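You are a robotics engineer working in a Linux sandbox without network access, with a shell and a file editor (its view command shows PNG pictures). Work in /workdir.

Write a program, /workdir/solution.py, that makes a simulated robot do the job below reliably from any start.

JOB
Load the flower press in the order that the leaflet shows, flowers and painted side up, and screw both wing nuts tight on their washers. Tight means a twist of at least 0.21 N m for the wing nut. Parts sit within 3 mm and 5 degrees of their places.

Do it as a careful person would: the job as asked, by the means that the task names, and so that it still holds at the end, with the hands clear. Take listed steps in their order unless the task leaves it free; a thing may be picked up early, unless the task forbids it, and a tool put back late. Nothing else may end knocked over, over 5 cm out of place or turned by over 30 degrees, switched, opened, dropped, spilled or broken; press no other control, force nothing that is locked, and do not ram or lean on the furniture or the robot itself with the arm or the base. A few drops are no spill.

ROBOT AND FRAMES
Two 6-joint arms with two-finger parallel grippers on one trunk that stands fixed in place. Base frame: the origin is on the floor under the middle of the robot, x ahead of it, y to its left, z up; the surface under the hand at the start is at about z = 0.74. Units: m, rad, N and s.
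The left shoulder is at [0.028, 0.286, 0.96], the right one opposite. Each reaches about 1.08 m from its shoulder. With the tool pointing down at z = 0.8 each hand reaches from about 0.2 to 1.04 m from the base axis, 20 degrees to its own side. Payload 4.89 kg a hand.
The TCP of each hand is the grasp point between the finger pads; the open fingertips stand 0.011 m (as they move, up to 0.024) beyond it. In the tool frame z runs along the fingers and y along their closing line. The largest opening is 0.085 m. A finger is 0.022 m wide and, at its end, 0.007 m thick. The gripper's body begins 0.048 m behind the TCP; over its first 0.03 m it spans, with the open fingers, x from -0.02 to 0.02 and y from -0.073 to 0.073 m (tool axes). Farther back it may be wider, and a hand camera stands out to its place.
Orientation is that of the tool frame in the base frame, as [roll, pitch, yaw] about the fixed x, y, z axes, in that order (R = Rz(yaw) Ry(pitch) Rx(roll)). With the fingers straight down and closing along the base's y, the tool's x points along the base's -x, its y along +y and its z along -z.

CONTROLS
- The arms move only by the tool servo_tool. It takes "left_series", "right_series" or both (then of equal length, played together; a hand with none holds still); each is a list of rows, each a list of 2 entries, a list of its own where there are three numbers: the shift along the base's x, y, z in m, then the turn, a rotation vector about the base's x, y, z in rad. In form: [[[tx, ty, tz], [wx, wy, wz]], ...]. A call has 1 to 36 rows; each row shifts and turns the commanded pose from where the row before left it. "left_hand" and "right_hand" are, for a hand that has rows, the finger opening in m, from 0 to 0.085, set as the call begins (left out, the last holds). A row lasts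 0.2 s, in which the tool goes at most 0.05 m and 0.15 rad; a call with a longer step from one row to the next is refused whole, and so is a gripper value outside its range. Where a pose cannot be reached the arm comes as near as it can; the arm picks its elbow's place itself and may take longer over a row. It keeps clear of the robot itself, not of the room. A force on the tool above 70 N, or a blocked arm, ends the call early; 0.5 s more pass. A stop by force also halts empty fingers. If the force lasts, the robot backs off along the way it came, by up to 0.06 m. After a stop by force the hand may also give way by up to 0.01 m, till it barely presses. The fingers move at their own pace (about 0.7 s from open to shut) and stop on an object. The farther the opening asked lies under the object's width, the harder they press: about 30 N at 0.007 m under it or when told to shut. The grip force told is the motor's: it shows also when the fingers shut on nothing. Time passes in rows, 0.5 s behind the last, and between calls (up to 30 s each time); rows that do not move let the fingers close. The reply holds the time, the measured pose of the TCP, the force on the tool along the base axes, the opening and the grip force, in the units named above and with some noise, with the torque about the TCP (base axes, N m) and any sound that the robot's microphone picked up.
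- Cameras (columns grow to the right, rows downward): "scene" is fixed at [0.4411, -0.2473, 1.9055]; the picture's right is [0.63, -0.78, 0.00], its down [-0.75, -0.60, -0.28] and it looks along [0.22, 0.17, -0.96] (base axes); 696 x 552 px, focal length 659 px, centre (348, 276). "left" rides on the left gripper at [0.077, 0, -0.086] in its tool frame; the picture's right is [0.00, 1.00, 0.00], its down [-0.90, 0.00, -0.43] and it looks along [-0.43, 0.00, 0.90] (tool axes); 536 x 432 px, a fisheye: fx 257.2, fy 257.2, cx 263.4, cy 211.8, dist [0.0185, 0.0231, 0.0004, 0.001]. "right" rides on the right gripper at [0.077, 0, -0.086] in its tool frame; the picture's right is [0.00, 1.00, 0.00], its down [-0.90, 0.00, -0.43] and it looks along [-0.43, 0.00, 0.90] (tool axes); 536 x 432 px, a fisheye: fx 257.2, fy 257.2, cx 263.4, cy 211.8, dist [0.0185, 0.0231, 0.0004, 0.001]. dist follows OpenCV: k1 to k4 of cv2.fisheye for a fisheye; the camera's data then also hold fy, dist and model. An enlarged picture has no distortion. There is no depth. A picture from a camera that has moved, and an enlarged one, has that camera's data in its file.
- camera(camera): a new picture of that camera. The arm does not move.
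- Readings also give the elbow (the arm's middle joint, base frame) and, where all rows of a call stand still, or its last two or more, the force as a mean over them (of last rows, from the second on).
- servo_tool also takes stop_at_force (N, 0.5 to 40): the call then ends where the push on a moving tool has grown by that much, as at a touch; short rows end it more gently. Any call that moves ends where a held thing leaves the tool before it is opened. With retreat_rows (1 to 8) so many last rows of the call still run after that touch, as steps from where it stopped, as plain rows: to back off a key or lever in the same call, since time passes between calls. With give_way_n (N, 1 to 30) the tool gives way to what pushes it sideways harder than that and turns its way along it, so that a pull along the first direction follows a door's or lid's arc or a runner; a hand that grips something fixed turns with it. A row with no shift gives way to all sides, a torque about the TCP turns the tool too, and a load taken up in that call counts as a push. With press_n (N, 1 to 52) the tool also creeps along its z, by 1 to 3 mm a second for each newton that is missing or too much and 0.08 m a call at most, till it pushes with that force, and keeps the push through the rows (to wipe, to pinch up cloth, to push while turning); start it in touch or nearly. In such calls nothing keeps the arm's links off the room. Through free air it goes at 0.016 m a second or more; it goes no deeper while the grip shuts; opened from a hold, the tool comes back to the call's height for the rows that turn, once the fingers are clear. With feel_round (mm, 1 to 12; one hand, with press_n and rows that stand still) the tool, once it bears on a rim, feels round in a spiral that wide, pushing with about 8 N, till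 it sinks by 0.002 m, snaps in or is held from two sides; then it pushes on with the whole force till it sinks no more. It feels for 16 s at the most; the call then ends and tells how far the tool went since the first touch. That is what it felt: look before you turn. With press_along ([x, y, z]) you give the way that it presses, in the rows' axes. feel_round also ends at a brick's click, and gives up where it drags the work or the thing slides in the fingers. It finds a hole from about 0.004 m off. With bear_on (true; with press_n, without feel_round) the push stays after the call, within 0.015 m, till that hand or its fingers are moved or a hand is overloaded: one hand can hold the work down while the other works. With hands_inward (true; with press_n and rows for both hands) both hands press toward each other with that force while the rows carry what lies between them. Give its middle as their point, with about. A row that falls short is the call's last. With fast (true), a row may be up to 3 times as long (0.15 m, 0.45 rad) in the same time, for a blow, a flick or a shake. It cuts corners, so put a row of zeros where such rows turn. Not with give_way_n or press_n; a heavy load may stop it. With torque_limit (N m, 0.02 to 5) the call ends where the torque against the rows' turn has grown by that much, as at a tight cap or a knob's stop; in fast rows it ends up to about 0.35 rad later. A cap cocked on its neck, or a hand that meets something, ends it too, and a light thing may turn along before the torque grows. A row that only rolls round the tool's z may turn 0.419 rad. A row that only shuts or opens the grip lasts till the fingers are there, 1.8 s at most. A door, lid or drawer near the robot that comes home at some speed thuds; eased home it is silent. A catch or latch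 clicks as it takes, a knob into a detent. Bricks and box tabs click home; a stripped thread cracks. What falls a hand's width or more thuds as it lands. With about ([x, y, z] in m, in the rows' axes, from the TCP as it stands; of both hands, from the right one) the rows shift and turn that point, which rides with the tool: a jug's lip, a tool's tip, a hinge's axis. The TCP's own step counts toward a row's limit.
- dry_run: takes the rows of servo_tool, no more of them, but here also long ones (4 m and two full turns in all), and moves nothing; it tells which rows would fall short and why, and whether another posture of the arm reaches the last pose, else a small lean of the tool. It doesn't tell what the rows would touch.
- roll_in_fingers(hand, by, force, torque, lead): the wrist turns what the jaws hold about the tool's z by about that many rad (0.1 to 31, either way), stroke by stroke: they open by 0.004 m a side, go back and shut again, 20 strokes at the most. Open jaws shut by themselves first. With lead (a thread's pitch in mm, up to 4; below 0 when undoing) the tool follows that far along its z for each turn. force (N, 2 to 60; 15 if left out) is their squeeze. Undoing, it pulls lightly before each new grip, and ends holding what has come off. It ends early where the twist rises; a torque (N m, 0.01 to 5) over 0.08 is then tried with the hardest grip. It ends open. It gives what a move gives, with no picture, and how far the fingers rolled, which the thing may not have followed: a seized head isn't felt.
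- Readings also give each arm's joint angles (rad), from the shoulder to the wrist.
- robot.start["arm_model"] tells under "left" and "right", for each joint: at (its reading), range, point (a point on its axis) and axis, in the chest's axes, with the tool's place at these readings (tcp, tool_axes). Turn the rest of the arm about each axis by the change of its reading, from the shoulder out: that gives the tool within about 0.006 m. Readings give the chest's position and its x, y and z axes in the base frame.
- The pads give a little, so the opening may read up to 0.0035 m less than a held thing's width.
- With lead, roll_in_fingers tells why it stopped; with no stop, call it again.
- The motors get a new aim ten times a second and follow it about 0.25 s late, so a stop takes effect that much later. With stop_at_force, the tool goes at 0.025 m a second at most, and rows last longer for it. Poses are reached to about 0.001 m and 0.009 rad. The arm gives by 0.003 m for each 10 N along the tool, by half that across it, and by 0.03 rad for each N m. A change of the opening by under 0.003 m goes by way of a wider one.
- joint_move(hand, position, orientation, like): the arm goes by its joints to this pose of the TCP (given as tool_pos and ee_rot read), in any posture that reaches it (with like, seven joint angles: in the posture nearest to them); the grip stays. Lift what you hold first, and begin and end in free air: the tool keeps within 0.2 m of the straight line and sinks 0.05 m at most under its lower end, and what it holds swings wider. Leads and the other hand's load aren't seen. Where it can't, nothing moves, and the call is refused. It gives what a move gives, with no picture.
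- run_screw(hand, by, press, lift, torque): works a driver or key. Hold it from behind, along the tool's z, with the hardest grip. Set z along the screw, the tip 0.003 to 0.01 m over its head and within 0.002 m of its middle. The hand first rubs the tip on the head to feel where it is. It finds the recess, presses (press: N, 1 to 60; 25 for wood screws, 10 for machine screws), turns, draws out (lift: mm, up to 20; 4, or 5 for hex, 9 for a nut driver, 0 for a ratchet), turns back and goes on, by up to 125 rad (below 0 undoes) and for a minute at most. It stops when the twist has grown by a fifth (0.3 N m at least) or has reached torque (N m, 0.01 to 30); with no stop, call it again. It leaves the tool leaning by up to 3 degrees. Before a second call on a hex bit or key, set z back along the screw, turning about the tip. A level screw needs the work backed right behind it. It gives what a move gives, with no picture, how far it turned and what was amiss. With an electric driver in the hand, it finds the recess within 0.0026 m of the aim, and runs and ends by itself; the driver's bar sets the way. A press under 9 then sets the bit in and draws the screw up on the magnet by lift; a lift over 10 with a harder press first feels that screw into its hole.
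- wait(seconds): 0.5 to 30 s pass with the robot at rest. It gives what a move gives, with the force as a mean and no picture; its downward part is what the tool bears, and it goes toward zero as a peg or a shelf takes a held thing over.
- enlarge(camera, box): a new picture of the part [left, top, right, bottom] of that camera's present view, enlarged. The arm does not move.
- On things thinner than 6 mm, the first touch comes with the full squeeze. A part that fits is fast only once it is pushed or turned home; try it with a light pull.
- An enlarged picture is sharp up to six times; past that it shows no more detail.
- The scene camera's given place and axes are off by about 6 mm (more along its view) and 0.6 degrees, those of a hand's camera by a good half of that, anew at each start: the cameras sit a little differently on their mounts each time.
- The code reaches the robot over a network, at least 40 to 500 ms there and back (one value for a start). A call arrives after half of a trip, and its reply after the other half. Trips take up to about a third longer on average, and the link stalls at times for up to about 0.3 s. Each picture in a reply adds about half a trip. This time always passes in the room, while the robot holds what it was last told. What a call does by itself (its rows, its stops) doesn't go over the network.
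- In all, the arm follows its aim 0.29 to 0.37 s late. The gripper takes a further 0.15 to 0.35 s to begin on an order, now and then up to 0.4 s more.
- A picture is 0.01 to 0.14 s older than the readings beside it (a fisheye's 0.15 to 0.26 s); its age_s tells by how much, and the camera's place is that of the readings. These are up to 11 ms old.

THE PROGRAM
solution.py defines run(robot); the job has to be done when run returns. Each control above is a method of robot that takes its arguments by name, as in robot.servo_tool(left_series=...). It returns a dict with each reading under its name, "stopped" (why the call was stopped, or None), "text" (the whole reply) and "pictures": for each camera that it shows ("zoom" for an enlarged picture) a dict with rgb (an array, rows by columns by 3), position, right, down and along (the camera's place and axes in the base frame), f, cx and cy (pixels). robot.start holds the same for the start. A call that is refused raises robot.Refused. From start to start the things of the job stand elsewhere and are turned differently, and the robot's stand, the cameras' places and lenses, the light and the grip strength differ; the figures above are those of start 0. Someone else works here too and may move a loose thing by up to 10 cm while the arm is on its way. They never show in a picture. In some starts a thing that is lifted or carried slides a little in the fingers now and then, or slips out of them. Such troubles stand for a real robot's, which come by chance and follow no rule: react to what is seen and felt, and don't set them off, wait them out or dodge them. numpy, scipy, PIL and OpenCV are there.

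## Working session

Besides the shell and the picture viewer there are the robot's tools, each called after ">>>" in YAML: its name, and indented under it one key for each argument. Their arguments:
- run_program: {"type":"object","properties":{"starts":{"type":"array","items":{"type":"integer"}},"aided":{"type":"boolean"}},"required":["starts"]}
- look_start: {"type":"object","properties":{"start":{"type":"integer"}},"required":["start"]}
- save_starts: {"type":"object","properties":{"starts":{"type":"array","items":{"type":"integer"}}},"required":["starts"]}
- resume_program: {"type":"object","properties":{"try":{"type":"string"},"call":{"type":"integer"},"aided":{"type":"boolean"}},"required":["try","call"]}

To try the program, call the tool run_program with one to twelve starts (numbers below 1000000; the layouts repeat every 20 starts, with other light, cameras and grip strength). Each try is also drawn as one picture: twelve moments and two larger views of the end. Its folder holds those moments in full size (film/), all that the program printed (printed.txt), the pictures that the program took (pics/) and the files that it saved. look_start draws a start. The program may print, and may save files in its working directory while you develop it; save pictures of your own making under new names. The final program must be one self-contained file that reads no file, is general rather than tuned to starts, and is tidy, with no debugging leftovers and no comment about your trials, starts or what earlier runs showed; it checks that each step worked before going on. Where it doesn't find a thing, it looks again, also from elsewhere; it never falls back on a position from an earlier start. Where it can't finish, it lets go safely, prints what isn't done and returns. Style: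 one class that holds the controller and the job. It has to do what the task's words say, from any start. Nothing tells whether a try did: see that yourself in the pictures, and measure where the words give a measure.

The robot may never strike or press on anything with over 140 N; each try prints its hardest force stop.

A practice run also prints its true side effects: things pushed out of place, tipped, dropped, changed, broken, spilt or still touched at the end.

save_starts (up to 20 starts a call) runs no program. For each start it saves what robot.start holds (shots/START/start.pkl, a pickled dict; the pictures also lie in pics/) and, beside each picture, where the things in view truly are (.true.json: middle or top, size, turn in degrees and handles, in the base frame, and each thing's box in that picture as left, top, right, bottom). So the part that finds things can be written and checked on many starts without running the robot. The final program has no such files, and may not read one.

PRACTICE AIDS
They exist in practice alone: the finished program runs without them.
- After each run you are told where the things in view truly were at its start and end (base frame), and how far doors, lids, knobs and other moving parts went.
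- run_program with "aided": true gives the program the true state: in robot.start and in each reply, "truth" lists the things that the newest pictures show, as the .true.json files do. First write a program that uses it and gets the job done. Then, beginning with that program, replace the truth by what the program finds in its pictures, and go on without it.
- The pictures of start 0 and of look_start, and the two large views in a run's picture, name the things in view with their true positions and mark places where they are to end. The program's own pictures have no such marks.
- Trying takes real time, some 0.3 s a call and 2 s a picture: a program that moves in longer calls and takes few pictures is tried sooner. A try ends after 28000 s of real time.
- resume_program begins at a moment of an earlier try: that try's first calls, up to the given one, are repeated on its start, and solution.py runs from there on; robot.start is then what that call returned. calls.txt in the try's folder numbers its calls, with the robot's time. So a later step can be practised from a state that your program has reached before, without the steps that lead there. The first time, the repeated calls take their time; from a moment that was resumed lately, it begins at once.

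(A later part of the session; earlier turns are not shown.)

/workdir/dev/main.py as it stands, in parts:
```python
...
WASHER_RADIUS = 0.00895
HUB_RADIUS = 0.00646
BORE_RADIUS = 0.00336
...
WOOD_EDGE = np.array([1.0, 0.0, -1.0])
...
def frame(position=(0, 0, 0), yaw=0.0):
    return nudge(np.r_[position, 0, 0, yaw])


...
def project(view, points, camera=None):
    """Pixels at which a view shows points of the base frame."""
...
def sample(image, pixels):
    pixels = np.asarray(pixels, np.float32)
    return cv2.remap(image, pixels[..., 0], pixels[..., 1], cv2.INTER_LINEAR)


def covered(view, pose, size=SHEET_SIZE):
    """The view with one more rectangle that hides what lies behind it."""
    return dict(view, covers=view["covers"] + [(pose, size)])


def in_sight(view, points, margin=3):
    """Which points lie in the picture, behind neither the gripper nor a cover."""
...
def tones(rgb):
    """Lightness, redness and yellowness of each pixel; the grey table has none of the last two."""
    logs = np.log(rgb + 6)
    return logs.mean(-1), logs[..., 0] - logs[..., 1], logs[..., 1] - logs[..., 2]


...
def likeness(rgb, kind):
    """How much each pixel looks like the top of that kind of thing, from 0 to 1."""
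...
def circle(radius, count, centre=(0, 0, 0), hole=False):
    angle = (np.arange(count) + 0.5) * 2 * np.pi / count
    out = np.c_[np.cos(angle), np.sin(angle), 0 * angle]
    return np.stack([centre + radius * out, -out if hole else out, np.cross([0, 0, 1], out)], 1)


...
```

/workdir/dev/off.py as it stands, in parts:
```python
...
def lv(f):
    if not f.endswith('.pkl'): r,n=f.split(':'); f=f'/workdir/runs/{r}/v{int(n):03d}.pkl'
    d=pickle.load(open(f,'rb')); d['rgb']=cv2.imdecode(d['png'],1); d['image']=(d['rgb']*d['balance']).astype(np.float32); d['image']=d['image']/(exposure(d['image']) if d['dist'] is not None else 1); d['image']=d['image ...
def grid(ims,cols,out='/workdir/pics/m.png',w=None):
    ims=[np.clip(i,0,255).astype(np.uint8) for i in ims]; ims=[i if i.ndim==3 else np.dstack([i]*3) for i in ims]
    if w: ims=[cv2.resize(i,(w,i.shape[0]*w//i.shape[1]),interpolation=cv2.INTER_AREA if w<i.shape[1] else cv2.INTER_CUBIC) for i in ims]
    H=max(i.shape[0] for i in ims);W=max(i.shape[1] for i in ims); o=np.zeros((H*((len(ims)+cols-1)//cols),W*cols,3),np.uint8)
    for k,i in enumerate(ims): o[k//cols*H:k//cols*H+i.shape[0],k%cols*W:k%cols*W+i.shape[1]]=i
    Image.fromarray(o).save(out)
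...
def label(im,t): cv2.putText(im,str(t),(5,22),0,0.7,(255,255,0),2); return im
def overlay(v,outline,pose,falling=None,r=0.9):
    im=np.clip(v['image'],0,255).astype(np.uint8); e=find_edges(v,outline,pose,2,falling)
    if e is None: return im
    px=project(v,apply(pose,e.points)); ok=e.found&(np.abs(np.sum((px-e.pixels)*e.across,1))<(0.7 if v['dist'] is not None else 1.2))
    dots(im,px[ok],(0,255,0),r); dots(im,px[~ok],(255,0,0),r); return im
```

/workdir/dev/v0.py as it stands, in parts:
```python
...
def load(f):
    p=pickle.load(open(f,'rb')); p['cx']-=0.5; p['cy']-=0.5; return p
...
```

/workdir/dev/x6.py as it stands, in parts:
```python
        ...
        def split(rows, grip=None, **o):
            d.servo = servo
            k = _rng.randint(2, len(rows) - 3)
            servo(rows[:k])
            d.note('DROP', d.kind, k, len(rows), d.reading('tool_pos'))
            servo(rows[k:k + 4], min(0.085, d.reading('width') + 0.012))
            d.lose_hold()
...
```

```bash
cd /workdir/dev; python3 - <<'E'
from off import *
ims=[]
for n in (98,101,102,106):
    v=lv(f'020_start50:{n}'); ims.append(label(v['image'].clip(0,255).astype(np.uint8),n))
    print(n,[(t['name'],t['centre'],t['yaw'],t['tilt'],t.get('size')) for t in v['truth'] if 'nut' in t['name']])
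grid(ims,2)
E
cd ..; awk '/setting on wing nut 1/{f=1} f' runs/020_start55/log.txt | grep -v settled | cut -c1-200 | head -36;  echo; awk '/washer 2/{f=1} f' runs/020_start56/log.txt | grep -v settled | cut -c1-200 | head -70
```

```text
98 [('wing nut', [0.469, -0.011, 0.749], -130.0, 0, [0.032, 0.013, 0.018]), ('wing nut', [0.609, -0.553, 0.749], 81.0, 0, [0.032, 0.013, 0.018])]
101 [('wing nut', [0.469, -0.011, 0.749], -130.0, 0, [0.032, 0.013, 0.018]), ('wing nut', [0.617, -0.506, 0.749], -102.0, 180, [0.032, 0.013, 0.018])]
102 [('wing nut', [0.469, -0.011, 0.749], -130.0, 0, [0.032, 0.013, 0.018]), ('wing nut', [0.617, -0.506, 0.749], -102.0, 180, [0.032, 0.013, 0.018])]
106 [('wing nut', [0.469, -0.011, 0.749], -130.0, 0, [0.032, 0.013, 0.018]), ('wing nut', [0.617, -0.506, 0.749], -102.0, 180, [0.032, 0.013, 0.018])]
[261 396s v86] STEP setting on wing nut 1
[264 402s v87] wing nut [([0.772, -0.554], -1.57, 0.6), ([0.76, -0.546], 0.0, 0.28), ([0.81, -0.372], -1.57, 0.15)]
[266 406s v88] wing nut [([0.774, -0.556], -1.57, 0.49), ([0.762, -0.556], 0.0, 0.15)]
[267 406s v89] small wing nut [ 0.7738 -0.5563  0.748 ] -1.618 support 0.94
[269 412s v90] base [ 0.7533 -0.0135  0.756 ] 0.0697 support 1.0 3
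[270 412s v91] bolt [ 0.8232 -0.0086  0.8005] [ 0.04 -0.01 -0.  ] support 1.0
[272 418s v92] wing nut [([0.774, -0.556], -1.57, 0.5), ([0.762, -0.557], -0.21, 0.15)]
[273 418s v93] small wing nut [ 0.7736 -0.5562  0.7481] -1.618 support 0.94
[276 428s v93] take short 0.0003 along 0 lean 0.45
[277 429s v93] grip 0.0026 27.2 [0.0, -0.2, 0.2] [ 1.39  0.   27.64]
[279 437s v93] stopped: stopped in row 12 (right hand): the force on the tool changed by as much as was asked; the [0.7766, -0.0042, 0.8191]
[283 442s v94] base [ 0.7535 -0.0135  0.756 ] 0.0692 support 0.67 3
[285 446s v95] base contrast 0.45
[287 450s v96] base [ 0.7532 -0.0126  0.756 ] 0.0685 support 1.0 3
[289 452s v97] base [ 0.7534 -0.0137  0.7563] 0.0692 support 1.0 3
[291 454s v98] base [ 0.7532 -0.0134  0.756 ] 0.0693 support 0.67 3
[293 458s v99] base contrast 0.47
[295 462s v100] base [ 0.7531 -0.0126  0.7561] 0.0687 support 1.0 3
[297 464s v101] base [ 0.7535 -0.0136  0.7559] 0.0685 support 1.0 3
[297 464s v101] SETBACK the press base cannot be measured
[301 468s v102] base [ 0.7532 -0.0137  0.756 ] 0.0686 support 1.0 3
[303 471s v103] wing nut [([0.772, -0.013], 0.0, 0.13), ([0.73, -0.016], 0.0, 0.13), ([0.809, -0.425], -1.57, 0.12)]
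[306 476s v104] wing nut [([0.543, -0.03], -1.31, 0.47), ([0.728, 0.111], 0.0, 0.24), ([0.552, -0.017], 0.26, 0.2)]
[308 480s v105] wing nut [([0.543, -0.034], -1.26, 0.33), ([0.554, -0.028], 0.21, 0.14)]
[309 480s v106] small wing nut [ 0.5422 -0.0339  0.7481] -1.198 support 0.92
[311 485s v107] base [ 0.7536 -0.0121  0.756 ] 0.0572 support 1.0 3
[312 485s v108] bolt [ 0.8237 -0.008   0.8005] [ 0.13  0.06 -0.  ] support 1.0
[314 489s v109] wing nut [([0.544, -0.036], -1.15, 0.41), ([0.554, -0.028], 0.21, 0.14)]
[315 489s v110] small wing nut [ 0.5422 -0.0339  0.7483] -1.198 support 0.92
[319 496s v110] take short -0.0009 along 0 lean 0.0
[320 498s v110] grip 0.003 28.4 [-0.1, 0.4, -0.4] [ 1.29  0.   24.93]
[323 501s v112] held [ 1.29 -0.   25.04] [ 0.  2. -6.] support 0.61
[323 501s v112] board [-0.1 -0.5 -0.7] support 0.96
[326 506s v112] in: short 0.0005
[330 514s v113] base [ 0.7543 -0.0122  0.756 ] 0.0541 support 1.0 3
[331 514s v114] small wing nut [ 0.8243 -0.0084  0.8011] -1.218 support 0.9

[228 369s v72] STEP washer 2
[230 372s v73] washer [([0.708, -0.171], 0.0, 0.84), ([0.458, -0.233], 0.0, 0.56), ([0.668, -0.224], 0.0, 0.55)]
[232 375s v74] washer []
[234 379s v75] washer [([0.673, -0.22], 0.0, 0.47), ([0.657, -0.224], 0.0, 0.4), ([0.69, -0.223], 0.0, 0.36)]
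[237 385s v76] washer [([0.631, 0.11], 0.0, 0.76), ([0.511, 0.496], 0.0, 0.52), ([0.454, 0.239], 0.0, 0.51)]
[239 389s v77] washer [([0.632, 0.111], 0.0, 0.66), ([0.595, 0.108], 0.0, 0.32), ([0.598, 0.088], 0.0, 0.32)]
[240 389s v78] small washer [0.6299 0.1095 0.7628] -0.0 support 1.0
[242 393s v79] base [ 0.6857 -0.112   0.756 ] -1.3644 support 1.0 3
[243 393s v80] bolt [ 0.6715 -0.0435  0.8005] [ 0.19  0.02 -0.  ] support 1.0
[245 396s v81] washer [([0.632, 0.111], 0.0, 0.46), ([0.594, 0.115], 0.0, 0.32), ([0.598, 0.086], 0.0, 0.32)]
[245 396s v81] SETBACK the washer is no longer where it was seen
[249 402s v82] base [ 0.6857 -0.112   0.756 ] -1.3651 support 1.0 3
[250 402s v83] small washer [ 0.6728 -0.0432  0.7742] -1.365 support 0.38
[253 410s v84] washer [([0.709, -0.171], 0.0, 0.82), ([0.668, -0.224], 0.0, 0.56), ([0.456, -0.235], 0.0, 0.53)]
[255 414s v85] washer [([0.673, -0.22], 0.0, 0.47), ([0.657, -0.224], 0.0, 0.39), ([0.69, -0.223], 0.0, 0.36)]
[258 420s v86] washer [([0.631, 0.11], 0.0, 0.76), ([0.511, 0.496], 0.0, 0.52), ([0.452, 0.239], 0.0, 0.52)]
[260 424s v87] washer [([0.632, 0.11], 0.0, 0.57), ([0.596, 0.108], 0.0, 0.32), ([0.598, 0.087], 0.0, 0.32)]
[261 424s v88] small washer [0.6301 0.1093 0.7628] -0.0 support 1.0
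[263 428s v89] base [ 0.6859 -0.1121  0.756 ] -1.3644 support 1.0 3
[264 428s v90] bolt [ 0.6716 -0.0435  0.8005] [ 0.08  0.11 -0.  ] support 1.0
[266 432s v91] washer [([0.631, 0.11], 0.0, 0.68), ([0.594, 0.121], 0.0, 0.32), ([0.597, 0.099], 0.0, 0.32)]
[267 432s v92] small washer [0.6301 0.1094 0.7626] -0.0 support 1.0
[270 439s v92] take short 0.0006 along 0.0 lean 0.0
[271 441s v92] grip 0.0174 22.6 [0.5, 0.4, 0.7] [-1.51  0.   16.28]
[274 444s v94] held [-1.51 -0.   16.71] [ 5. -2.  2.] support 0.92
[274 444s v94] board [0.1 0.3 0.5] support 0.83
[277 448s v94] stopped: stopped in row 4 (left hand): the force on the tool changed by as much as was asked; the c [0.6696, -0.0426, 0.8193]
[277 448s v94] in: short 0.008
[278 453s v94] stopped: stopped in row 1 (left hand): it sank and bears again, or is held from two sides; the comm [0.67, -0.0424, 0.8095]
[278 453s v94] felt: short -0.0018 [-0.2, -0.1, -0.3] t: 452.8 | left_tool_pos: [0.67, -0.0424, 0.8095] | left_ee_rot: [3.138, -0.002, -3.14] | left_wrist_force: [-0.2, -0.1, -0.3] | left_mean force: 
[283 459s v95] base [ 0.685  -0.1115  0.756 ] -1.3564 support 0.98 3
[284 459s v96] small washer [ 0.6698 -0.0427  0.7869] -1.356 support 0.83
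[284 459s v96] STEP setting on wing nut 1
[287 466s v97] wing nut [([0.756, -0.616], -0.79, 0.5), ([0.722, -0.496], 0.0, 0.22), ([0.787, -0.495], 0.0, 0.22)]
[289 470s v98] wing nut [([0.756, -0.619], -0.73, 0.49), ([0.747, -0.628], 1.05, 0.15), ([0.768, -0.615], 0.63, 0.08)]
[290 470s v99] small wing nut [ 0.7554 -0.6195  0.7478] -0.631 support 0.95
[292 474s v100] base [ 0.684  -0.1113  0.756 ] -1.3604 support 1.0 3
[293 474s v101] bolt [ 0.6986 -0.1795  0.8005] [-0.03  0.28 -0.  ] support 1.0
[295 478s v102] wing nut [([0.756, -0.62], -0.73, 0.49), ([0.747, -0.628], 0.52, 0.14), ([0.76, -0.607], 0.94, 0.1)]
[296 478s v103] small wing nut [ 0.7557 -0.6195  0.7478] -0.631 support 0.95
[300 488s v103] take short -0.0003 along 0 lean 0.45
[301 489s v103] grip 0.0029 26.8 [-0.3, -0.1, -0.3] [-0.86  0.   27.64]
[303 497s v103] stopped: stopped in row 11 (right hand): the force on the tool changed by as much as was asked; the [0.6819, -0.1432, 0.8186]
[307 502s v104] base [ 0.6844 -0.1111  0.756 ] -1.3607 support 0.67 3
[309 505s v105] base contrast 0.53
[311 508s v106] base [ 0.6847 -0.1108  0.7561] -1.3594 support 1.0 3
[313 510s v107] base [ 0.6843 -0.1112  0.7558] -1.3597 support 1.0 3
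[315 512s v108] base [ 0.6844 -0.111   0.756 ] -1.3603 support 0.67 3
[317 515s v109] base contrast 0.53
[319 517s v110] base [ 0.6844 -0.111   0.7561] -1.36 support 1.0 3
[321 520s v111] base [ 0.6841 -0.1113  0.756 ] -1.3602 support 1.0 3
[321 520s v111] SETBACK the press base cannot be measured
[325 524s v112] base [ 0.6841 -0.1114  0.756 ] -1.3601 support 1.0 3
[327 527s v113] wing nut [([0.709, -0.119], 0.0, 0.63), ([0.705, -0.131], -1.05, 0.32), ([0.706, -0.497], 0.0, 0.28)]
[329 531s v114] wing nut [([0.693, -0.15], 0.21, 0.6), ([0.67, -0.11], 0.0, 0.22), ([0.68, -0.098], -1.57, 0.2)]
[331 533s v115] wing nut [([0.69, -0.14], 0.1, 0.29), ([0.68, -0.113], 1.36, 0.21), ([0.693, -0.111], -0.63, 0.16)]
[332 533s v116] small wing nut [ 0.6921 -0.1418  0.7934] 0.136 support 0.9
[334 538s v117] base [ 0.6841 -0.1113  0.756 ] -1.3609 support 1.0 3
[335 538s v118] bolt [ 0.6987 -0.1795  0.8005] [ 0.01  0.34 -0.  ] support 1.0
[337 542s v119] wing nut [([0.693, -0.143], 0.1, 0.4), ([0.687, -0.102], 1.47, 0.15), ([0.698, -0.13], 1.47, 0.14)]
[338 542s v120] small wing nut [ 0.692  -0.1415  0.7929] 0.136 support 0.91
[341 550s v120] take short -0.001 along 0 lean 0.0
[342 551s v120] grip 0.0029 27.3 [0.3, -0.5, 0.7] [-0.67  0.   24.83]
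[345 554s v122] held [-0.67 -0.   29.41] [ 0. -0. -1.] support 0.33
[345 554s v122] board [ 0.3  0.1 -0.3] support 0.97
[348 558s v122] stopped: stopped in row 5 (right hand): the force on the tool changed by as much as was asked; the  [0.6976, -0.1788, 0.8328]
[348 558s v122] in: short 0.007
[349 562s v122] stopped: stopped in row 1 (right hand): it sank and bears again, or is held from two sides; the com [0.6987, -0.1794, 0.8256]
[349 562s v122] felt: short -0.0002 [-0.6, -0.9, 1.2] t: 561.7 | left_tool_pos: [0.4585, 0.4469, 0.9987] | left_ee_rot: [3.14, 0.003, -3.14] | left_wrist_force: [0.3, -0.6, 0.1] | left_mean force: [-0
[353 566s v123] base [ 0.6841 -0.111   0.756 ] -1.3589 support 1.0 3
```

View /workdir/pics/m.png

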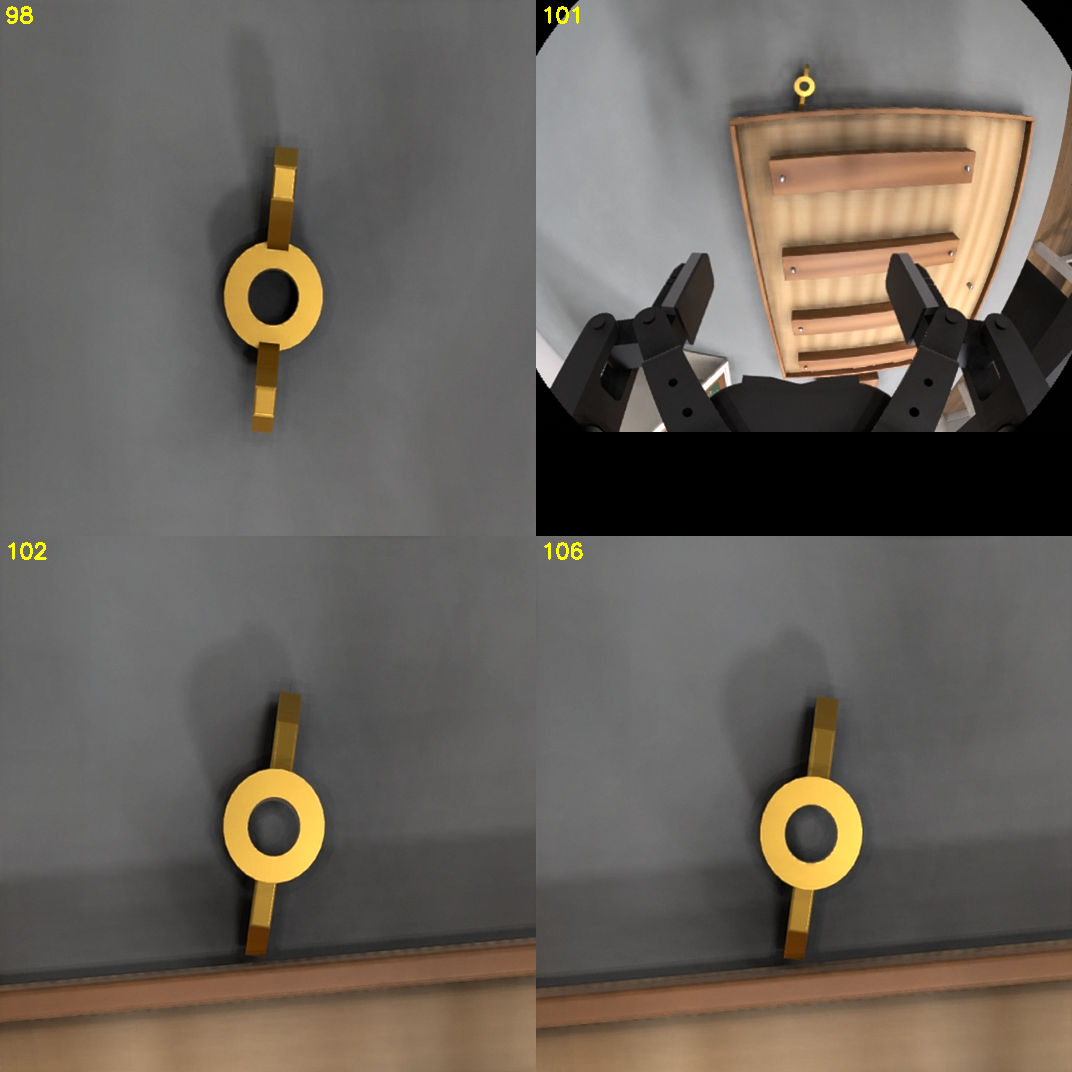

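```bash
cd /workdir; awk '/setting on wing nut 2/{f=1} f' runs/020_start55/log.txt | grep -v -E "settled|stroke" | cut -c1-200 | head -34;  echo; awk '/setting on wing nut 1/{f=1} f' runs/020_start45/log.txt | grep -v settled | cut -c1-200 | head -64
```

```text
[331 514s v114] STEP setting on wing nut 2
[334 520s v115] wing nut [([0.808, -0.253], -1.57, 0.14), ([0.809, -0.392], -1.57, 0.13), ([0.809, -0.169], -1.57, 0.11)]
[337 525s v116] wing nut [([0.731, 0.11], 0.0, 0.21), ([0.763, -0.015], 0.0, 0.21), ([0.682, 0.108], 0.0, 0.19)]
[339 530s v117] wing nut []
[341 532s v118] wing nut [([0.794, -0.018], -0.52, 0.58), ([0.778, 0.004], -1.05, 0.29), ([0.798, -0.005], 1.26, 0.23)]
[343 534s v119] wing nut [([0.83, -0.003], 1.36, 0.54), ([0.78, -0.01], -0.84, 0.3), ([0.754, -0.016], -0.42, 0.22)]
[345 535s v120] wing nut [([0.822, -0.002], -0.94, 0.38), ([0.83, -0.032], -1.36, 0.18), ([0.81, -0.006], 0.94, 0.12)]
[346 535s v121] small wing nut [ 0.8234 -0.0055  0.7531] -1.02 support 0.27
[348 538s v122] wing nut []
[351 545s v123] wing nut [([0.791, 0.028], -1.31, 0.72), ([0.843, 0.039], 1.31, 0.65), ([0.852, 0.026], 0.0, 0.5)]
[353 549s v124] wing nut [([0.785, -0.011], 0.73, 0.16), ([0.768, -0.004], -1.36, 0.11)]
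[355 551s v125] wing nut [([0.781, -0.009], -0.84, 0.36), ([0.753, -0.019], -0.84, 0.22), ([0.758, -0.006], 0.63, 0.2)]
[356 551s v126] small wing nut [ 0.783  -0.0119  0.7935] -0.823 support 0.92
[358 553s v127] base [ 0.7538 -0.0128  0.756 ] 0.0656 support 1.0 3
[359 553s v128] bolt [ 0.6841 -0.0173  0.8005] [ 0.19  0.11 -0.  ] support 1.0
[361 556s v129] wing nut [([0.823, -0.006], 1.47, 0.51), ([0.782, -0.01], -0.73, 0.33), ([0.763, -0.009], 0.52, 0.22)]
[363 558s v130] wing nut [([0.825, -0.006], -1.15, 0.46), ([0.784, -0.013], -0.84, 0.42), ([0.796, -0.009], 1.05, 0.17)]
[364 558s v131] small wing nut [ 0.8239 -0.009   0.8009] -1.209 support 0.91
[367 563s v131] take short 0.0005 along 0 lean 0.0
[368 565s v131] grip 0.0029 28.0 [0.3, 0.3, 0.7] [-0.73  0.   26.27]
[371 568s v133] held [-0.73  0.   26.34] [-0. -3. -5.] support 0.42
[371 568s v133] board [2.3 1.2 0. ] support 0.99
[373 571s v133] stopped: stopped in row 3 (right hand): the force on the tool changed by as much as was asked; the  [0.6841, -0.0163, 0.835]
[373 571s v133] in: short 0.0077
[374 576s v133] stopped: stopped in row 1 (right hand): it sank and bears again, or is held from two sides; the com [0.6859, -0.0163, 0.8275]
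[374 576s v133] felt: short 0.0002 [0.7, 0.7, 0.5] t: 575.8 | left_tool_pos: [0.4605, 0.4398, 1.0013] | left_ee_rot: [3.136, -0.001, -3.141] | left_wrist_force: [-0.7, 0.7, -0.6] | left_mean force: [-
[378 580s v134] base [ 0.7553 -0.013   0.756 ] 0.0617 support 1.0 3
[379 580s v135] small wing nut [ 0.6857 -0.0171  0.8005] -1.22 support 0.9
[379 580s v135] STEP tightening wing nut 2
[381 582s v136] base [ 0.755  -0.0129  0.756 ] 0.0617 support 1.0 3
[382 582s v137] small wing nut [ 0.6855 -0.0171  0.8009] -1.22 support 0.91
[432 738s v137] stopped: stopped in row 11 (right hand): the torque grew by the amount asked; the commanded pose is [0.6856, -0.0165, 0.8194]
[436 750s v137] stopped: stopped in row 9 (right hand): the torque grew by the amount asked; the commanded pose is  [0.6853, -0.0163, 0.8196]
[437 752s v137] STEP tightening wing nut 1

[259 388s v84] STEP setting on wing nut 1
[262 395s v85] wing nut [([0.677, -0.474], -0.26, 0.1)]
[265 400s v86] wing nut [([0.69, 0.175], 0.0, 0.09), ([0.631, 0.178], 0.0, 0.08)]
[268 406s v87] wing nut [([0.652, -0.47], -0.26, 0.15), ([0.681, -0.475], -0.26, 0.12), ([0.623, -0.465], -0.26, 0.11)]
[271 412s v88] wing nut [([0.618, -0.08], 0.0, 0.12)]
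[274 418s v89] wing nut [([0.426, -0.279], -1.05, 0.14), ([0.641, -0.469], -0.26, 0.11), ([0.434, -0.269], 0.52, 0.09)]
[277 423s v90] wing nut [([0.626, -0.079], 0.0, 0.15), ([0.581, -0.085], 0.0, 0.15), ([0.631, 0.39], 0.0, 0.13)]
[277 423s v90] SETBACK no wing nut is in sight
[281 430s v91] base [ 0.5745 -0.0838  0.756 ] 0.1234 support 1.0 3
[284 436s v92] wing nut [([0.676, -0.474], -0.26, 0.09)]
[287 441s v93] wing nut [([0.644, 0.177], 0.0, 0.1), ([0.69, 0.174], 0.0, 0.08)]
[290 447s v94] wing nut [([0.674, -0.474], -0.26, 0.15), ([0.618, -0.463], -0.26, 0.14), ([0.58, -0.456], -0.26, 0.1)]
[292 451s v95] wing nut []
[295 457s v96] wing nut [([0.636, -0.078], 0.0, 0.12), ([0.601, -0.083], 0.0, 0.09)]
[298 463s v97] wing nut [([0.424, -0.283], -1.57, 0.15), ([0.436, -0.275], 0.0, 0.11), ([0.628, -0.467], -0.26, 0.1)]
[301 468s v98] wing nut [([0.583, -0.085], 0.0, 0.16), ([0.554, -0.089], 0.26, 0.15), ([0.609, 0.391], 0.0, 0.14)]
[303 472s v99] wing nut [([0.568, -0.081], -0.84, 0.22), ([0.562, -0.093], 0.73, 0.2)]
[305 474s v100] wing nut [([0.582, -0.086], -0.1, 0.22), ([0.577, -0.074], 1.36, 0.2)]
[307 475s v101] wing nut [([0.574, -0.086], -0.52, 0.21), ([0.578, -0.075], 0.94, 0.2)]
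[308 475s v102] small wing nut [ 0.5704 -0.0858  0.7446] -0.509 support 0.18
[308 475s v102] SETBACK no wing nut is in sight
[312 482s v103] base [ 0.5745 -0.0841  0.756 ] 0.122 support 1.0 3
[315 488s v104] wing nut [([0.673, -0.474], -0.26, 0.11)]
[318 494s v105] wing nut [([0.648, 0.177], 0.0, 0.09)]
[321 499s v106] wing nut [([0.676, -0.474], -0.26, 0.13), ([0.622, -0.464], -0.26, 0.09), ([0.558, -0.452], -0.26, 0.09)]
[324 506s v107] wing nut [([0.629, -0.079], 0.0, 0.12), ([0.6, -0.082], 0.0, 0.1)]
[327 511s v108] wing nut [([0.424, -0.283], -1.57, 0.2), ([0.62, -0.465], -0.26, 0.15), ([0.571, -0.456], -0.26, 0.13)]
[329 514s v109] wing nut [([0.422, -0.276], -1.15, 0.28), ([0.434, -0.273], 0.63, 0.17)]
[330 514s v110] small wing nut [ 0.4238 -0.2768  0.7482] -1.204 support 0.95
[332 518s v111] base [ 0.5743 -0.0837  0.756 ] 0.1187 support 1.0 3
[333 518s v112] bolt [ 0.6437 -0.0753  0.8005] [-0.03  0.13 -0.  ] support 1.0
[335 522s v113] wing nut [([0.424, -0.276], -1.05, 0.34), ([0.414, -0.282], 0.31, 0.15)]
[336 522s v114] small wing nut [ 0.4238 -0.2766  0.7485] -1.019 support 0.82
[341 530s v114] take short -0.0003 along 0 lean 0.0
[342 532s v114] grip 0.0033 24.8 [0.4, -0.6, 1.1] [-0.01  0.   25.5 ]
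[345 535s v116] held [-0.01  0.   26.01] [ 0. -4. -4.] support 0.5
[345 535s v116] board [-1.  -0.7 -0.5] support 0.97
[348 540s v116] stopped: stopped in row 3 (right hand): the force on the tool changed by as much as was asked; the  [0.6443, -0.0755, 0.8345]
[348 540s v116] in: short 0.0075
[349 543s v116] stopped: stopped in row 1 (right hand): it sank and bears again, or is held from two sides; the com [0.6442, -0.0762, 0.8271]
[349 543s v116] felt: short 0.0001 [0.1, 0.4, 0.4] t: 543.0 | left_tool_pos: [0.4596, 0.4404, 0.9991] | left_ee_rot: [-3.142, 0.0, 3.14] | left_wrist_force: [-0.2, -0.9, 0.2] | left_mean force: [-0.14
[353 547s v117] base [ 0.5747 -0.0838  0.756 ] 0.112 support 1.0 3
[354 547s v118] small wing nut [ 0.6443 -0.076   0.8003] -1.024 support 0.91
[354 547s v118] STEP setting on wing nut 2
[356 551s v119] wing nut [([0.653, -0.035], -1.57, 0.58), ([0.665, -0.046], 0.0, 0.45), ([0.665, -0.034], 1.31, 0.17)]
[358 555s v120] wing nut [([0.632, -0.069], 1.36, 0.12)]
[360 557s v121] wing nut [([0.643, -0.079], 1.47, 0.22), ([0.631, -0.066], 0.73, 0.09)]
[362 559s v122] wing nut [([0.632, -0.056], -0.94, 0.2), ([0.653, -0.088], -1.15, 0.14), ([0.644, -0.052], 0.94, 0.1)]
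[364 560s v123] wing nut [([0.654, -0.09], -1.26, 0.56), ([0.641, -0.088], -0.31, 0.26), ([0.636, -0.065], -0.94, 0.15)]
[365 560s v124] small wing nut [ 0.6546 -0.0912  0.7433] -1.243 support 0.19
[367 563s v125] wing nut []
[370 569s v126] wing nut []
[373 575s v127] wing nut [([0.676, -0.474], -0.26, 0.17), ([0.629, -0.466], -0.26, 0.15), ([0.558, -0.452], -0.26, 0.1)]
[375 579s v128] wing nut []
[378 585s v129] wing nut [([0.632, -0.08], 0.0, 0.13), ([0.603, -0.083], 0.0, 0.1)]
[381 591s v130] wing nut [([0.621, -0.465], -0.26, 0.11), ([0.555, -0.453], -0.26, 0.11)]
[384 596s v131] wing nut [([0.589, -0.085], 0.0, 0.18), ([0.619, -0.082], 0.0, 0.16), ([0.577, 0.393], 0.0, 0.15)]
[386 600s v132] wing nut [([0.56, -0.085], 0.0, 0.21), ([0.571, -0.097], -1.57, 0.21)]
[388 602s v133] wing nut [([0.571, -0.093], 0.94, 0.22), ([0.568, -0.077], -0.73, 0.21)]
[390 604s v134] wing nut [([0.582, -0.089], -0.63, 0.22), ([0.581, -0.074], 0.94, 0.2)]
[391 604s v135] small wing nut [ 0.585  -0.0885  0.7328] -0.745 support 0.13
[391 604s v135] SETBACK no wing nut is in sight
[395 610s v136] base [ 0.5747 -0.0839  0.756 ] 0.1178 support 1.0 3
[398 617s v137] wing nut [([0.653, -0.035], -1.57, 0.56), ([0.665, -0.047], 0.0, 0.45), ([0.665, -0.035], 1.31, 0.19)]
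```

```bash
cd /workdir/dev; python3 - <<'E'
from off import *
ims=[]
for n in (85,86,89,90):
    v=lv(f'020_start45:{n}'); im=v['image'].clip(0,255).astype(np.uint8).copy()
    for p in ([0.424,0.202,0.75],[0.423,-0.277,0.75]):
        u=project(v,np.array(p)); 
        if 20<u[0]<516 and 20<u[1]<412:
            x,y=u.astype(int); crop=cv2.resize(im[y-16:y+16,x-16:x+16].copy(),(160,160),interpolation=cv2.INTER_NEAREST); im[-160:,-160:]=crop
            cv2.circle(im,(int(x),int(y)),18,(255,0,0),1)
            print(n,v['image'][y-1:y+2,x-1:x+2].reshape(-1,3).round())
    ims.append(label(im,n))
for r,n in (('020_start55',94),('020_start56',104)):
    v=lv(f'{r}:{n}'); ims.append(label(overlay(covered(v,v['base']@frame((0,0,v['stack']))),base_outline,v['base'],WOOD_EDGE),n))
grid(ims,2)
E
```

```text
89 [[140. 115.  75.]
 [133. 107.  66.]
 [125.  99.  60.]
 [124. 100.  63.]
 [106.  85.  52.]
 [ 92.  74.  45.]
 [110.  90.  57.]
 [ 88.  72.  46.]
 [ 68.  55.  36.]]
90 [[133. 126. 111.]
 [ 93.  84.  68.]
 [100.  92.  74.]
 [114. 108.  91.]
 [ 75.  67.  50.]
 [ 76.  69.  51.]
 [134. 129. 108.]
 [ 94.  88.  68.]
 [ 99.  93.  72.]]
```

View /workdir/pics/m.png

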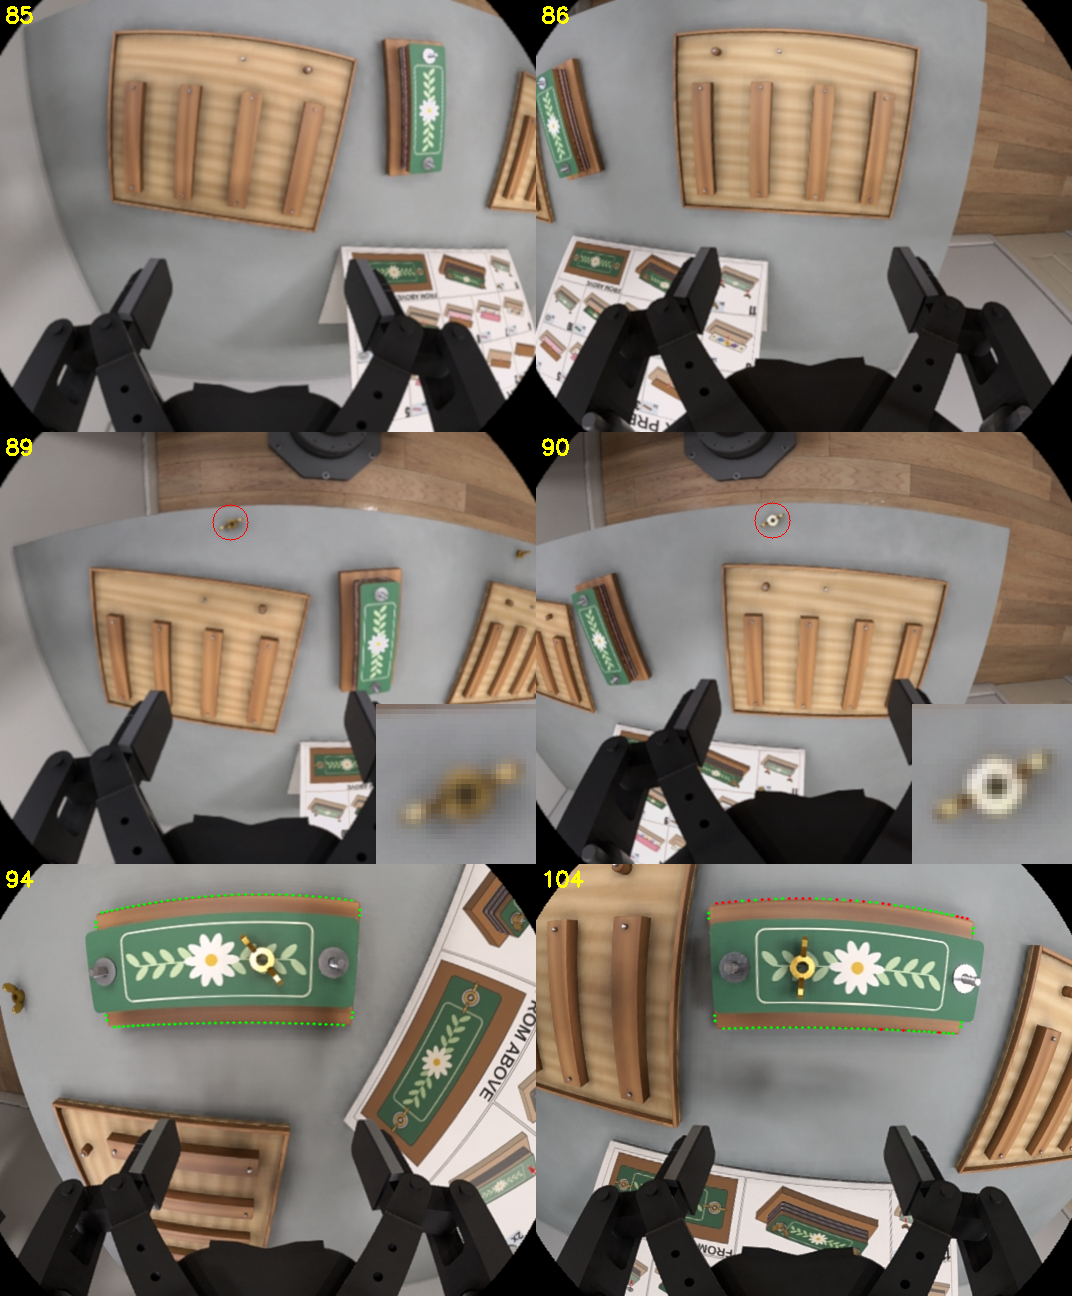

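```bash
cd /workdir/dev; nproc; cat > t19.py <<'E'
from off import *
import os
rows=[]
for f in sorted(glob.glob('/workdir/runs/0[12]*_start*/v*.pkl')):
    d=pickle.load(open(f,'rb'))
    if not d.get('truth') or 'by' not in d or 'png' not in d: continue
    rows.append((f,d['by'],d['dist'] is not None,d['stack'],round(d['tool'][2,3],2)))
pickle.dump(rows,open('index.pkl','wb'))
from collections import Counter
print(Counter((tuple(b for b in r[1] if b not in('look','look_from','as_view','attempt','do_job','script','run'))[-2:],r[2]) for r in rows).most_common(30))
E
python3 t19.py
python3 - <<'E'
import sys; sys.path.insert(0,'/workdir/dev')
from off import *
rows=pickle.load(open('/workdir/dev/index.pkl','rb'))
ims=[]
for run in ('016_start21','016_start26','016_start27'):
    k=0
    for f,by,fish,stack,z in rows:
        if run in f and fish and stack>0.028:
            v=lv(f)
            for t in v['truth']:
                if t['name']=='washer' and t['centre'][2]<0.755:
                    p=np.array(t['centre']); 
                    if in_sight(v,p[None],30)[0] and k<8 and np.linalg.norm(p[:2]-v['camera'][:2,3])<0.2:
                        x,y=project(v,p).astype(int); k+=1
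                        ims.append(label(cv2.resize(v['image'][y-24:y+24,x-24:x+24].clip(0,255).astype(np.uint8),(144,144),interpolation=cv2.INTER_CUBIC),f[-10:-4]))
grid(ims,8)
E
```

```text
2
[((('inspect', 'look_over'), True), 741), ((('thread_sheet', 'measure_held'), True), 726), ((('fit_small', 'look_closely'), False), 591), ((('fetch_small', 'find'), True), 478), ((('calibrate',), True), 445), ((('find', 'measure_sheet'), True), 426), ((('find', 'measure_small'), True), 377), ((('pick_sheet', 'find'), True), 250), ((('measure_bolt', 'look_closely'), False), 225), ((('calibrate', 'search_base'), True), 223), ((('thread_small', 'measure_held'), True), 199), ((('measure_held', 'look_closely'), False), 199), ((('lay_sheet', 'find'), True), 195), ((('search_base', 'look_over'), True), 172), ((('fetch_small', 'measure_small'), True), 164), ((('search_base', 'look_at_base'), True), 118), ((('inspect', 'search_base'), True), 73), ((('inspect', 'look_at_base'), True), 64), ((('measure_bolt', 'look_at_bolt'), True), 30), ((('washer_lies', 'look_at_bolt'), True), 24), ((('nut_stands', 'look_at_bolt'), True), 12), ((('_run_code', '<module>'), True), 8), ((('pick_sheet', 'measure_sheet'), True), 7), ((('measure_sheet',), True), 4), ((('find',), True), 3)]
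```

View /workdir/pics/m.png

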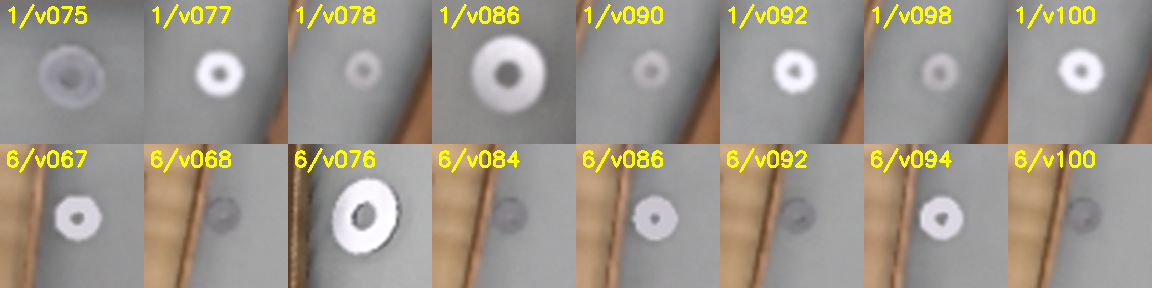

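```bash
cd /workdir/dev; cat > t20.py <<'E'
from off import *
import time
def top_view(view, near, reach, pixel):
    half = round(reach / pixel)
    steps = np.arange(-half, half + 1) * pixel
    places = np.stack(np.broadcast_arrays(steps[None, :], steps[:, None], 0.0), -1) + near
    rgb = sample(view["image"], project(view, places))
    return places, rgb, in_sight(view, places) & (rgb.max(-1) > 30)
def ring_map(rgb, seen, outer, pixel, eps=0.02, sig=0.0012, inner=0.35, mode=0):
    logs = np.log(rgb + 20)
    slope = (cv2.Sobel(logs, -1, 1, 0) + 1j * cv2.Sobel(logs, -1, 0, 1)) / (8000 * pixel)
    field = (slope ** 2).sum(-1) / ((np.abs(slope) ** 2).sum(-1) + eps ** 2) * seen
    n = round((outer + 0.003) / pixel)
    y, x = np.mgrid[-n:n + 1, -n:n + 1] * pixel
    way = x + 1j * y
    def corr(w):
        k = w / w.sum() * np.exp(2j * np.angle(way))
        return cv2.filter2D(field.real.astype(np.float32), -1, k.real.astype(np.float32)) + cv2.filter2D(field.imag.astype(np.float32), -1, k.imag.astype(np.float32))
    rim = np.exp(-0.5 * ((abs(way) - outer) / sig) ** 2); bore = np.exp(-0.5 * ((abs(way) - BORE_RADIUS) / 0.0008) ** 2)
    if mode == 0: return (1 - inner) * corr(rim) + inner * corr(bore)
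    secs = [corr(rim * (np.cos(np.angle(way) - a) > 0.5)) for a in np.arange(6) * np.pi / 3]
    s = np.sort(secs, 0)
    return (1 - inner) * s[:mode].mean(0) + inner * corr(bore)
def peaks(score, places, near, radius, n=8):
    score = score.copy(); score[(np.linalg.norm(places - near, axis=-1) > radius) | (places[..., 0] > 0.86)] = 0
    out = []
    for _ in range(n):
        _, pk, _, (c, r) = cv2.minMaxLoc(score); out.append((places[r, c], pk)); score[np.linalg.norm(places - places[r, c], axis=-1) < 0.02] = 0
    return out
def data():
    import os
    if os.path.exists('small.pkl'): return pickle.load(open('small.pkl','rb'))
    rows = pickle.load(open('index.pkl', 'rb')); D=[]; seenk=set()
    for f, by, fish, stack, z in rows:
        if fish and stack > 0.028 and 'fetch_small' in by and 'measure_small' not in by and 'find' in by:
            v = lv(f); key=(f.split('/')[-2], tuple(np.round(v['tool'][:2,3],1)), tuple(tuple(t['centre']) for t in v['truth'] if t['name'] in ('washer','wing nut') and t['centre'][2]<0.77))
            if key in seenk: continue
            seenk.add(key); D.append(f)
    pickle.dump(D,open('small.pkl','wb')); return D
if __name__ == '__main__':
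    D=data(); print(len(D))
    cfg=[dict(),dict(mode=3),dict(mode=3,eps=0.04),dict(mode=3,eps=0.01),dict(mode=2,inner=0.2),dict(mode=4,inner=0.5)]
    R={}
    for f in D[::2]:
        v=lv(f); cam=v['camera'][:3,3]
        for kind,outer,level in (('washer',WASHER_RADIUS,0.755),('wing nut',HUB_RADIUS,0.752)):
            near=np.array([cam[0]+0.03,cam[1],level]); places,rgb,seen=top_view(v,near,0.33,0.001)
            T=[]
            for t in v['truth']:
                if t['name']==kind:
                    p=np.array(t['centre']); q=cam+(p-cam)*(level-cam[2])/(p[2]-cam[2]); T.append((q,p[2]<0.77 and in_sight(v,p[None],12)[0] and np.linalg.norm(q-near)<0.25,p))
            if not any(t[1] for t in T): continue
            for i,c in enumerate(cfg):
                pk=peaks(ring_map(rgb,seen,outer,0.001,**c),places,near,0.3)
                false=[s for p,s in pk if all(np.linalg.norm(p-t[0])>0.012 for t in T)]
                for q,ok,p in T:
                    if ok:
                        s=max([s for pp,s in pk if np.linalg.norm(pp-q)<0.012]+[0]); R.setdefault((kind,i),[]).append((s,sum(x>s for x in false),false[0],f[-22:],p[2]))
    pickle.dump(R,open('R.pkl','wb'))
    for k,r in R.items():
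        s=np.array([x[:3] for x in r]); print(k,cfg[k[1]],len(r),'score pct',np.percentile(s[:,0],[0,5,25,50]).round(2),'rank',np.bincount(s[:,1].astype(int)),'false',np.percentile(s[:,2],[50,90,100]).round(2))
E
time python3 t20.py
```

```text
264
('wing nut', 0) {} 78 score pct [0.   0.52 0.57 0.67] rank [35 17  8  7  6  1  2  2] false [0.7  0.77 0.82]
('wing nut', 1) {'mode': 3} 78 score pct [0.   0.43 0.49 0.61] rank [30 15  5  7  7  4  5  5] false [0.67 0.76 0.81]
('wing nut', 2) {'mode': 3, 'eps': 0.04} 78 score pct [0.27 0.42 0.46 0.58] rank [47 13 12  5  1] false [0.55 0.66 0.72]
('wing nut', 3) {'mode': 3, 'eps': 0.01} 78 score pct [0.   0.   0.   0.61] rank [21  8  5  3  3  5  2 11 20] false [0.76 0.85 0.88]
('wing nut', 4) {'mode': 2, 'inner': 0.2} 78 score pct [0.   0.   0.41 0.54] rank [27  9  3  5  5  6  4 14  5] false [0.62 0.74 0.81]
('wing nut', 5) {'mode': 4, 'inner': 0.5} 78 score pct [0.   0.54 0.57 0.68] rank [33 23 10  6  1  2  1  2] false [0.73 0.8  0.83]
('washer', 0) {} 55 score pct [0.46 0.5  0.81 0.87] rank [50  1  0  2  2] false [0.54 0.61 0.65]
('washer', 1) {'mode': 3} 55 score pct [0.38 0.46 0.8  0.86] rank [50  2  1  1  0  1] false [0.48 0.54 0.58]
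('washer', 2) {'mode': 3, 'eps': 0.04} 55 score pct [0.33 0.43 0.73 0.81] rank [50  4  0  1] false [0.39 0.49 0.54]
('washer', 3) {'mode': 3, 'eps': 0.01} 55 score pct [0.   0.47 0.83 0.88] rank [49  0  1  1  2  0  0  0  2] false [0.58 0.63 0.65]
('washer', 4) {'mode': 2, 'inner': 0.2} 55 score pct [0.33 0.39 0.79 0.86] rank [50  0  1  1  0  0  2  1] false [0.46 0.5  0.55]
('washer', 5) {'mode': 4, 'inner': 0.5} 55 score pct [0.44 0.5  0.8  0.86] rank [50  0  1  3  1] false [0.57 0.62 0.66]
real	3m55.895s
user	3m52.015s
sys	0m4.221s
```

```bash
cd /workdir/dev; cat > t21.py <<'E'
from t20 import *
from multiprocessing import Pool
cv2.setNumThreads(1)
def colour_map(rgb, seen, pixel, mode):
    light, red, yellow = tones(rgb)
    if mode == 0: L = likeness(rgb, 'wing nut')
    else: L = np.clip((yellow - 0.6 * np.abs(red)) / 0.5, 0, 1) * (light > 3.3)
    L = L.astype(np.float32)
    n = round(0.024 / pixel); y, x = np.mgrid[-n:n + 1, -n:n + 1] * pixel
    best = np.zeros(L.shape, np.float32)
    for yaw in np.arange(8) * np.pi / 8:
        u, w = x * np.cos(yaw) + y * np.sin(yaw), y * np.cos(yaw) - x * np.sin(yaw)
        inner = (np.hypot(u, w) < 0.0065) | ((abs(u) < 0.016) & (abs(w) < 0.0018))
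        outer = (np.hypot(u, w) < 0.023) & (np.hypot(u, w) > 0.009) & ~((abs(u) < 0.019) & (abs(w) < 0.004))
        k = (inner / inner.sum() - outer / outer.sum()).astype(np.float32)
        best = np.maximum(best, cv2.filter2D(L * seen, -1, k))
    return best * seen
cfg=[(r,c,w) for r in ('a','b','c') for c in (0,1) for w in (1,2)]
def one(f):
    out=[]
    v=lv(f); cam=v['camera'][:3,3]; kind='wing nut'; level=0.752
    near=np.array([cam[0]+0.03,cam[1],level])
    T=[]
    for t in v['truth']:
        if t['name']==kind:
            p=np.array(t['centre']); q=cam+(p-cam)*(level-cam[2])/(p[2]-cam[2]); T.append((q,p[2]<0.77 and in_sight(v,p[None],12)[0] and np.linalg.norm(q-near)<0.28,p))
    if not any(t[1] for t in T): return out
    places,rgb,seen=top_view(v,near,0.33,0.001)
    rings={'a':ring_map(rgb,seen,HUB_RADIUS,0.001,eps=0.04),'b':ring_map(rgb,seen,HUB_RADIUS,0.001,eps=0.08),'c':ring_map(rgb,seen,HUB_RADIUS,0.001,eps=0.06,inner=0.1)}
    cols={m:colour_map(rgb,seen,0.001,m) for m in (0,1)}
    for c in cfg:
        pk=peaks(rings[c[0]]+c[2]*cols[c[1]],places,near,0.3,6)
        false=[s for p,s in pk if all(np.linalg.norm(p-t[0])>0.012 for t in T)]
        for q,ok,p in T:
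            if ok:
                s=max([s for pp,s in pk if np.linalg.norm(pp-q)<0.012]+[0]); out.append((c,(s,sum(x>s for x in false),false[0],f[-22:],p[2])))
    return out
if __name__=='__main__':
    R={}
    for out in Pool(2).map(one,data()):
        for c,r in out: R.setdefault(c,[]).append(r)
    for k,r in R.items():
        s=np.array([x[:3] for x in r]); print(k,len(r),'score pct',np.percentile(s[:,0],[0,5,25,50]).round(2),'rank',np.bincount(s[:,1].astype(int)),'false',np.percentile(s[:,2],[50,90,100]).round(2))
    print(sorted(R[('b',1,2)])[:8])
E
time python3 t21.py
```

```text
('a', 0, 1) 177 score pct [0.62 0.74 0.9  1.03] rank [176   1] false [0.62 0.7  0.76]
('a', 0, 2) 177 score pct [0.66 0.77 1.06 1.43] rank [177] false [0.65 0.79 0.9 ]
('a', 1, 1) 177 score pct [0.8  0.88 1.07 1.18] rank [177] false [0.65 0.79 0.88]
('a', 1, 2) 177 score pct [0.91 1.06 1.47 1.79] rank [177] false [0.78 0.99 1.14]
('b', 0, 1) 177 score pct [0.57 0.68 0.83 0.96] rank [177] false [0.49 0.58 0.68]
('b', 0, 2) 177 score pct [0.61 0.7  1.   1.37] rank [177] false [0.53 0.69 0.87]
('b', 1, 1) 177 score pct [0.75 0.81 1.01 1.12] rank [177] false [0.54 0.62 0.71]
('b', 1, 2) 177 score pct [0.83 1.01 1.41 1.72] rank [177] false [0.75 0.9  1.5 ]
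('c', 0, 1) 177 score pct [0.56 0.67 0.84 0.97] rank [175   2] false [0.54 0.65 0.72]
('c', 0, 2) 177 score pct [0.59 0.71 1.   1.39] rank [176   1] false [0.58 0.7  0.86]
('c', 1, 1) 177 score pct [0.75 0.83 1.02 1.11] rank [177] false [0.58 0.67 0.75]
('c', 1, 2) 177 score pct [0.85 1.   1.41 1.71] rank [177] false [0.73 0.99 1.1 ]
[(0.8294693231582642, 0, 0.5251684188842773, 'ns/010_start4/v092.pkl', 0.757), (0.8379435539245605, 0, 0.5705981850624084, 'ns/010_start4/v148.pkl', 0.757), (0.91549152135849, 0, 0.605273962020874, 'ns/010_start4/v123.pkl', 0.757), (0.9421817064285278, 0, 0.6308324337005615, 's/020_start44/v074.pkl', 0.757), (0.9798095226287842, 0, 0.899823009967804, 's/010_start11/v087.pkl', 0.749), (0.9898468255996704, 0, 0.6852162480354309, 's/020_start43/v092.pkl', 0.749), (0.9899705052375793, 0, 0.8864534497261047, 's/011_start11/v081.pkl', 0.749), (0.9969478845596313, 0, 0.6617791652679443, 's/020_start55/v064.pkl', 0.749)]
real	2m12.182s
user	3m48.716s
sys	0m25.225s
```

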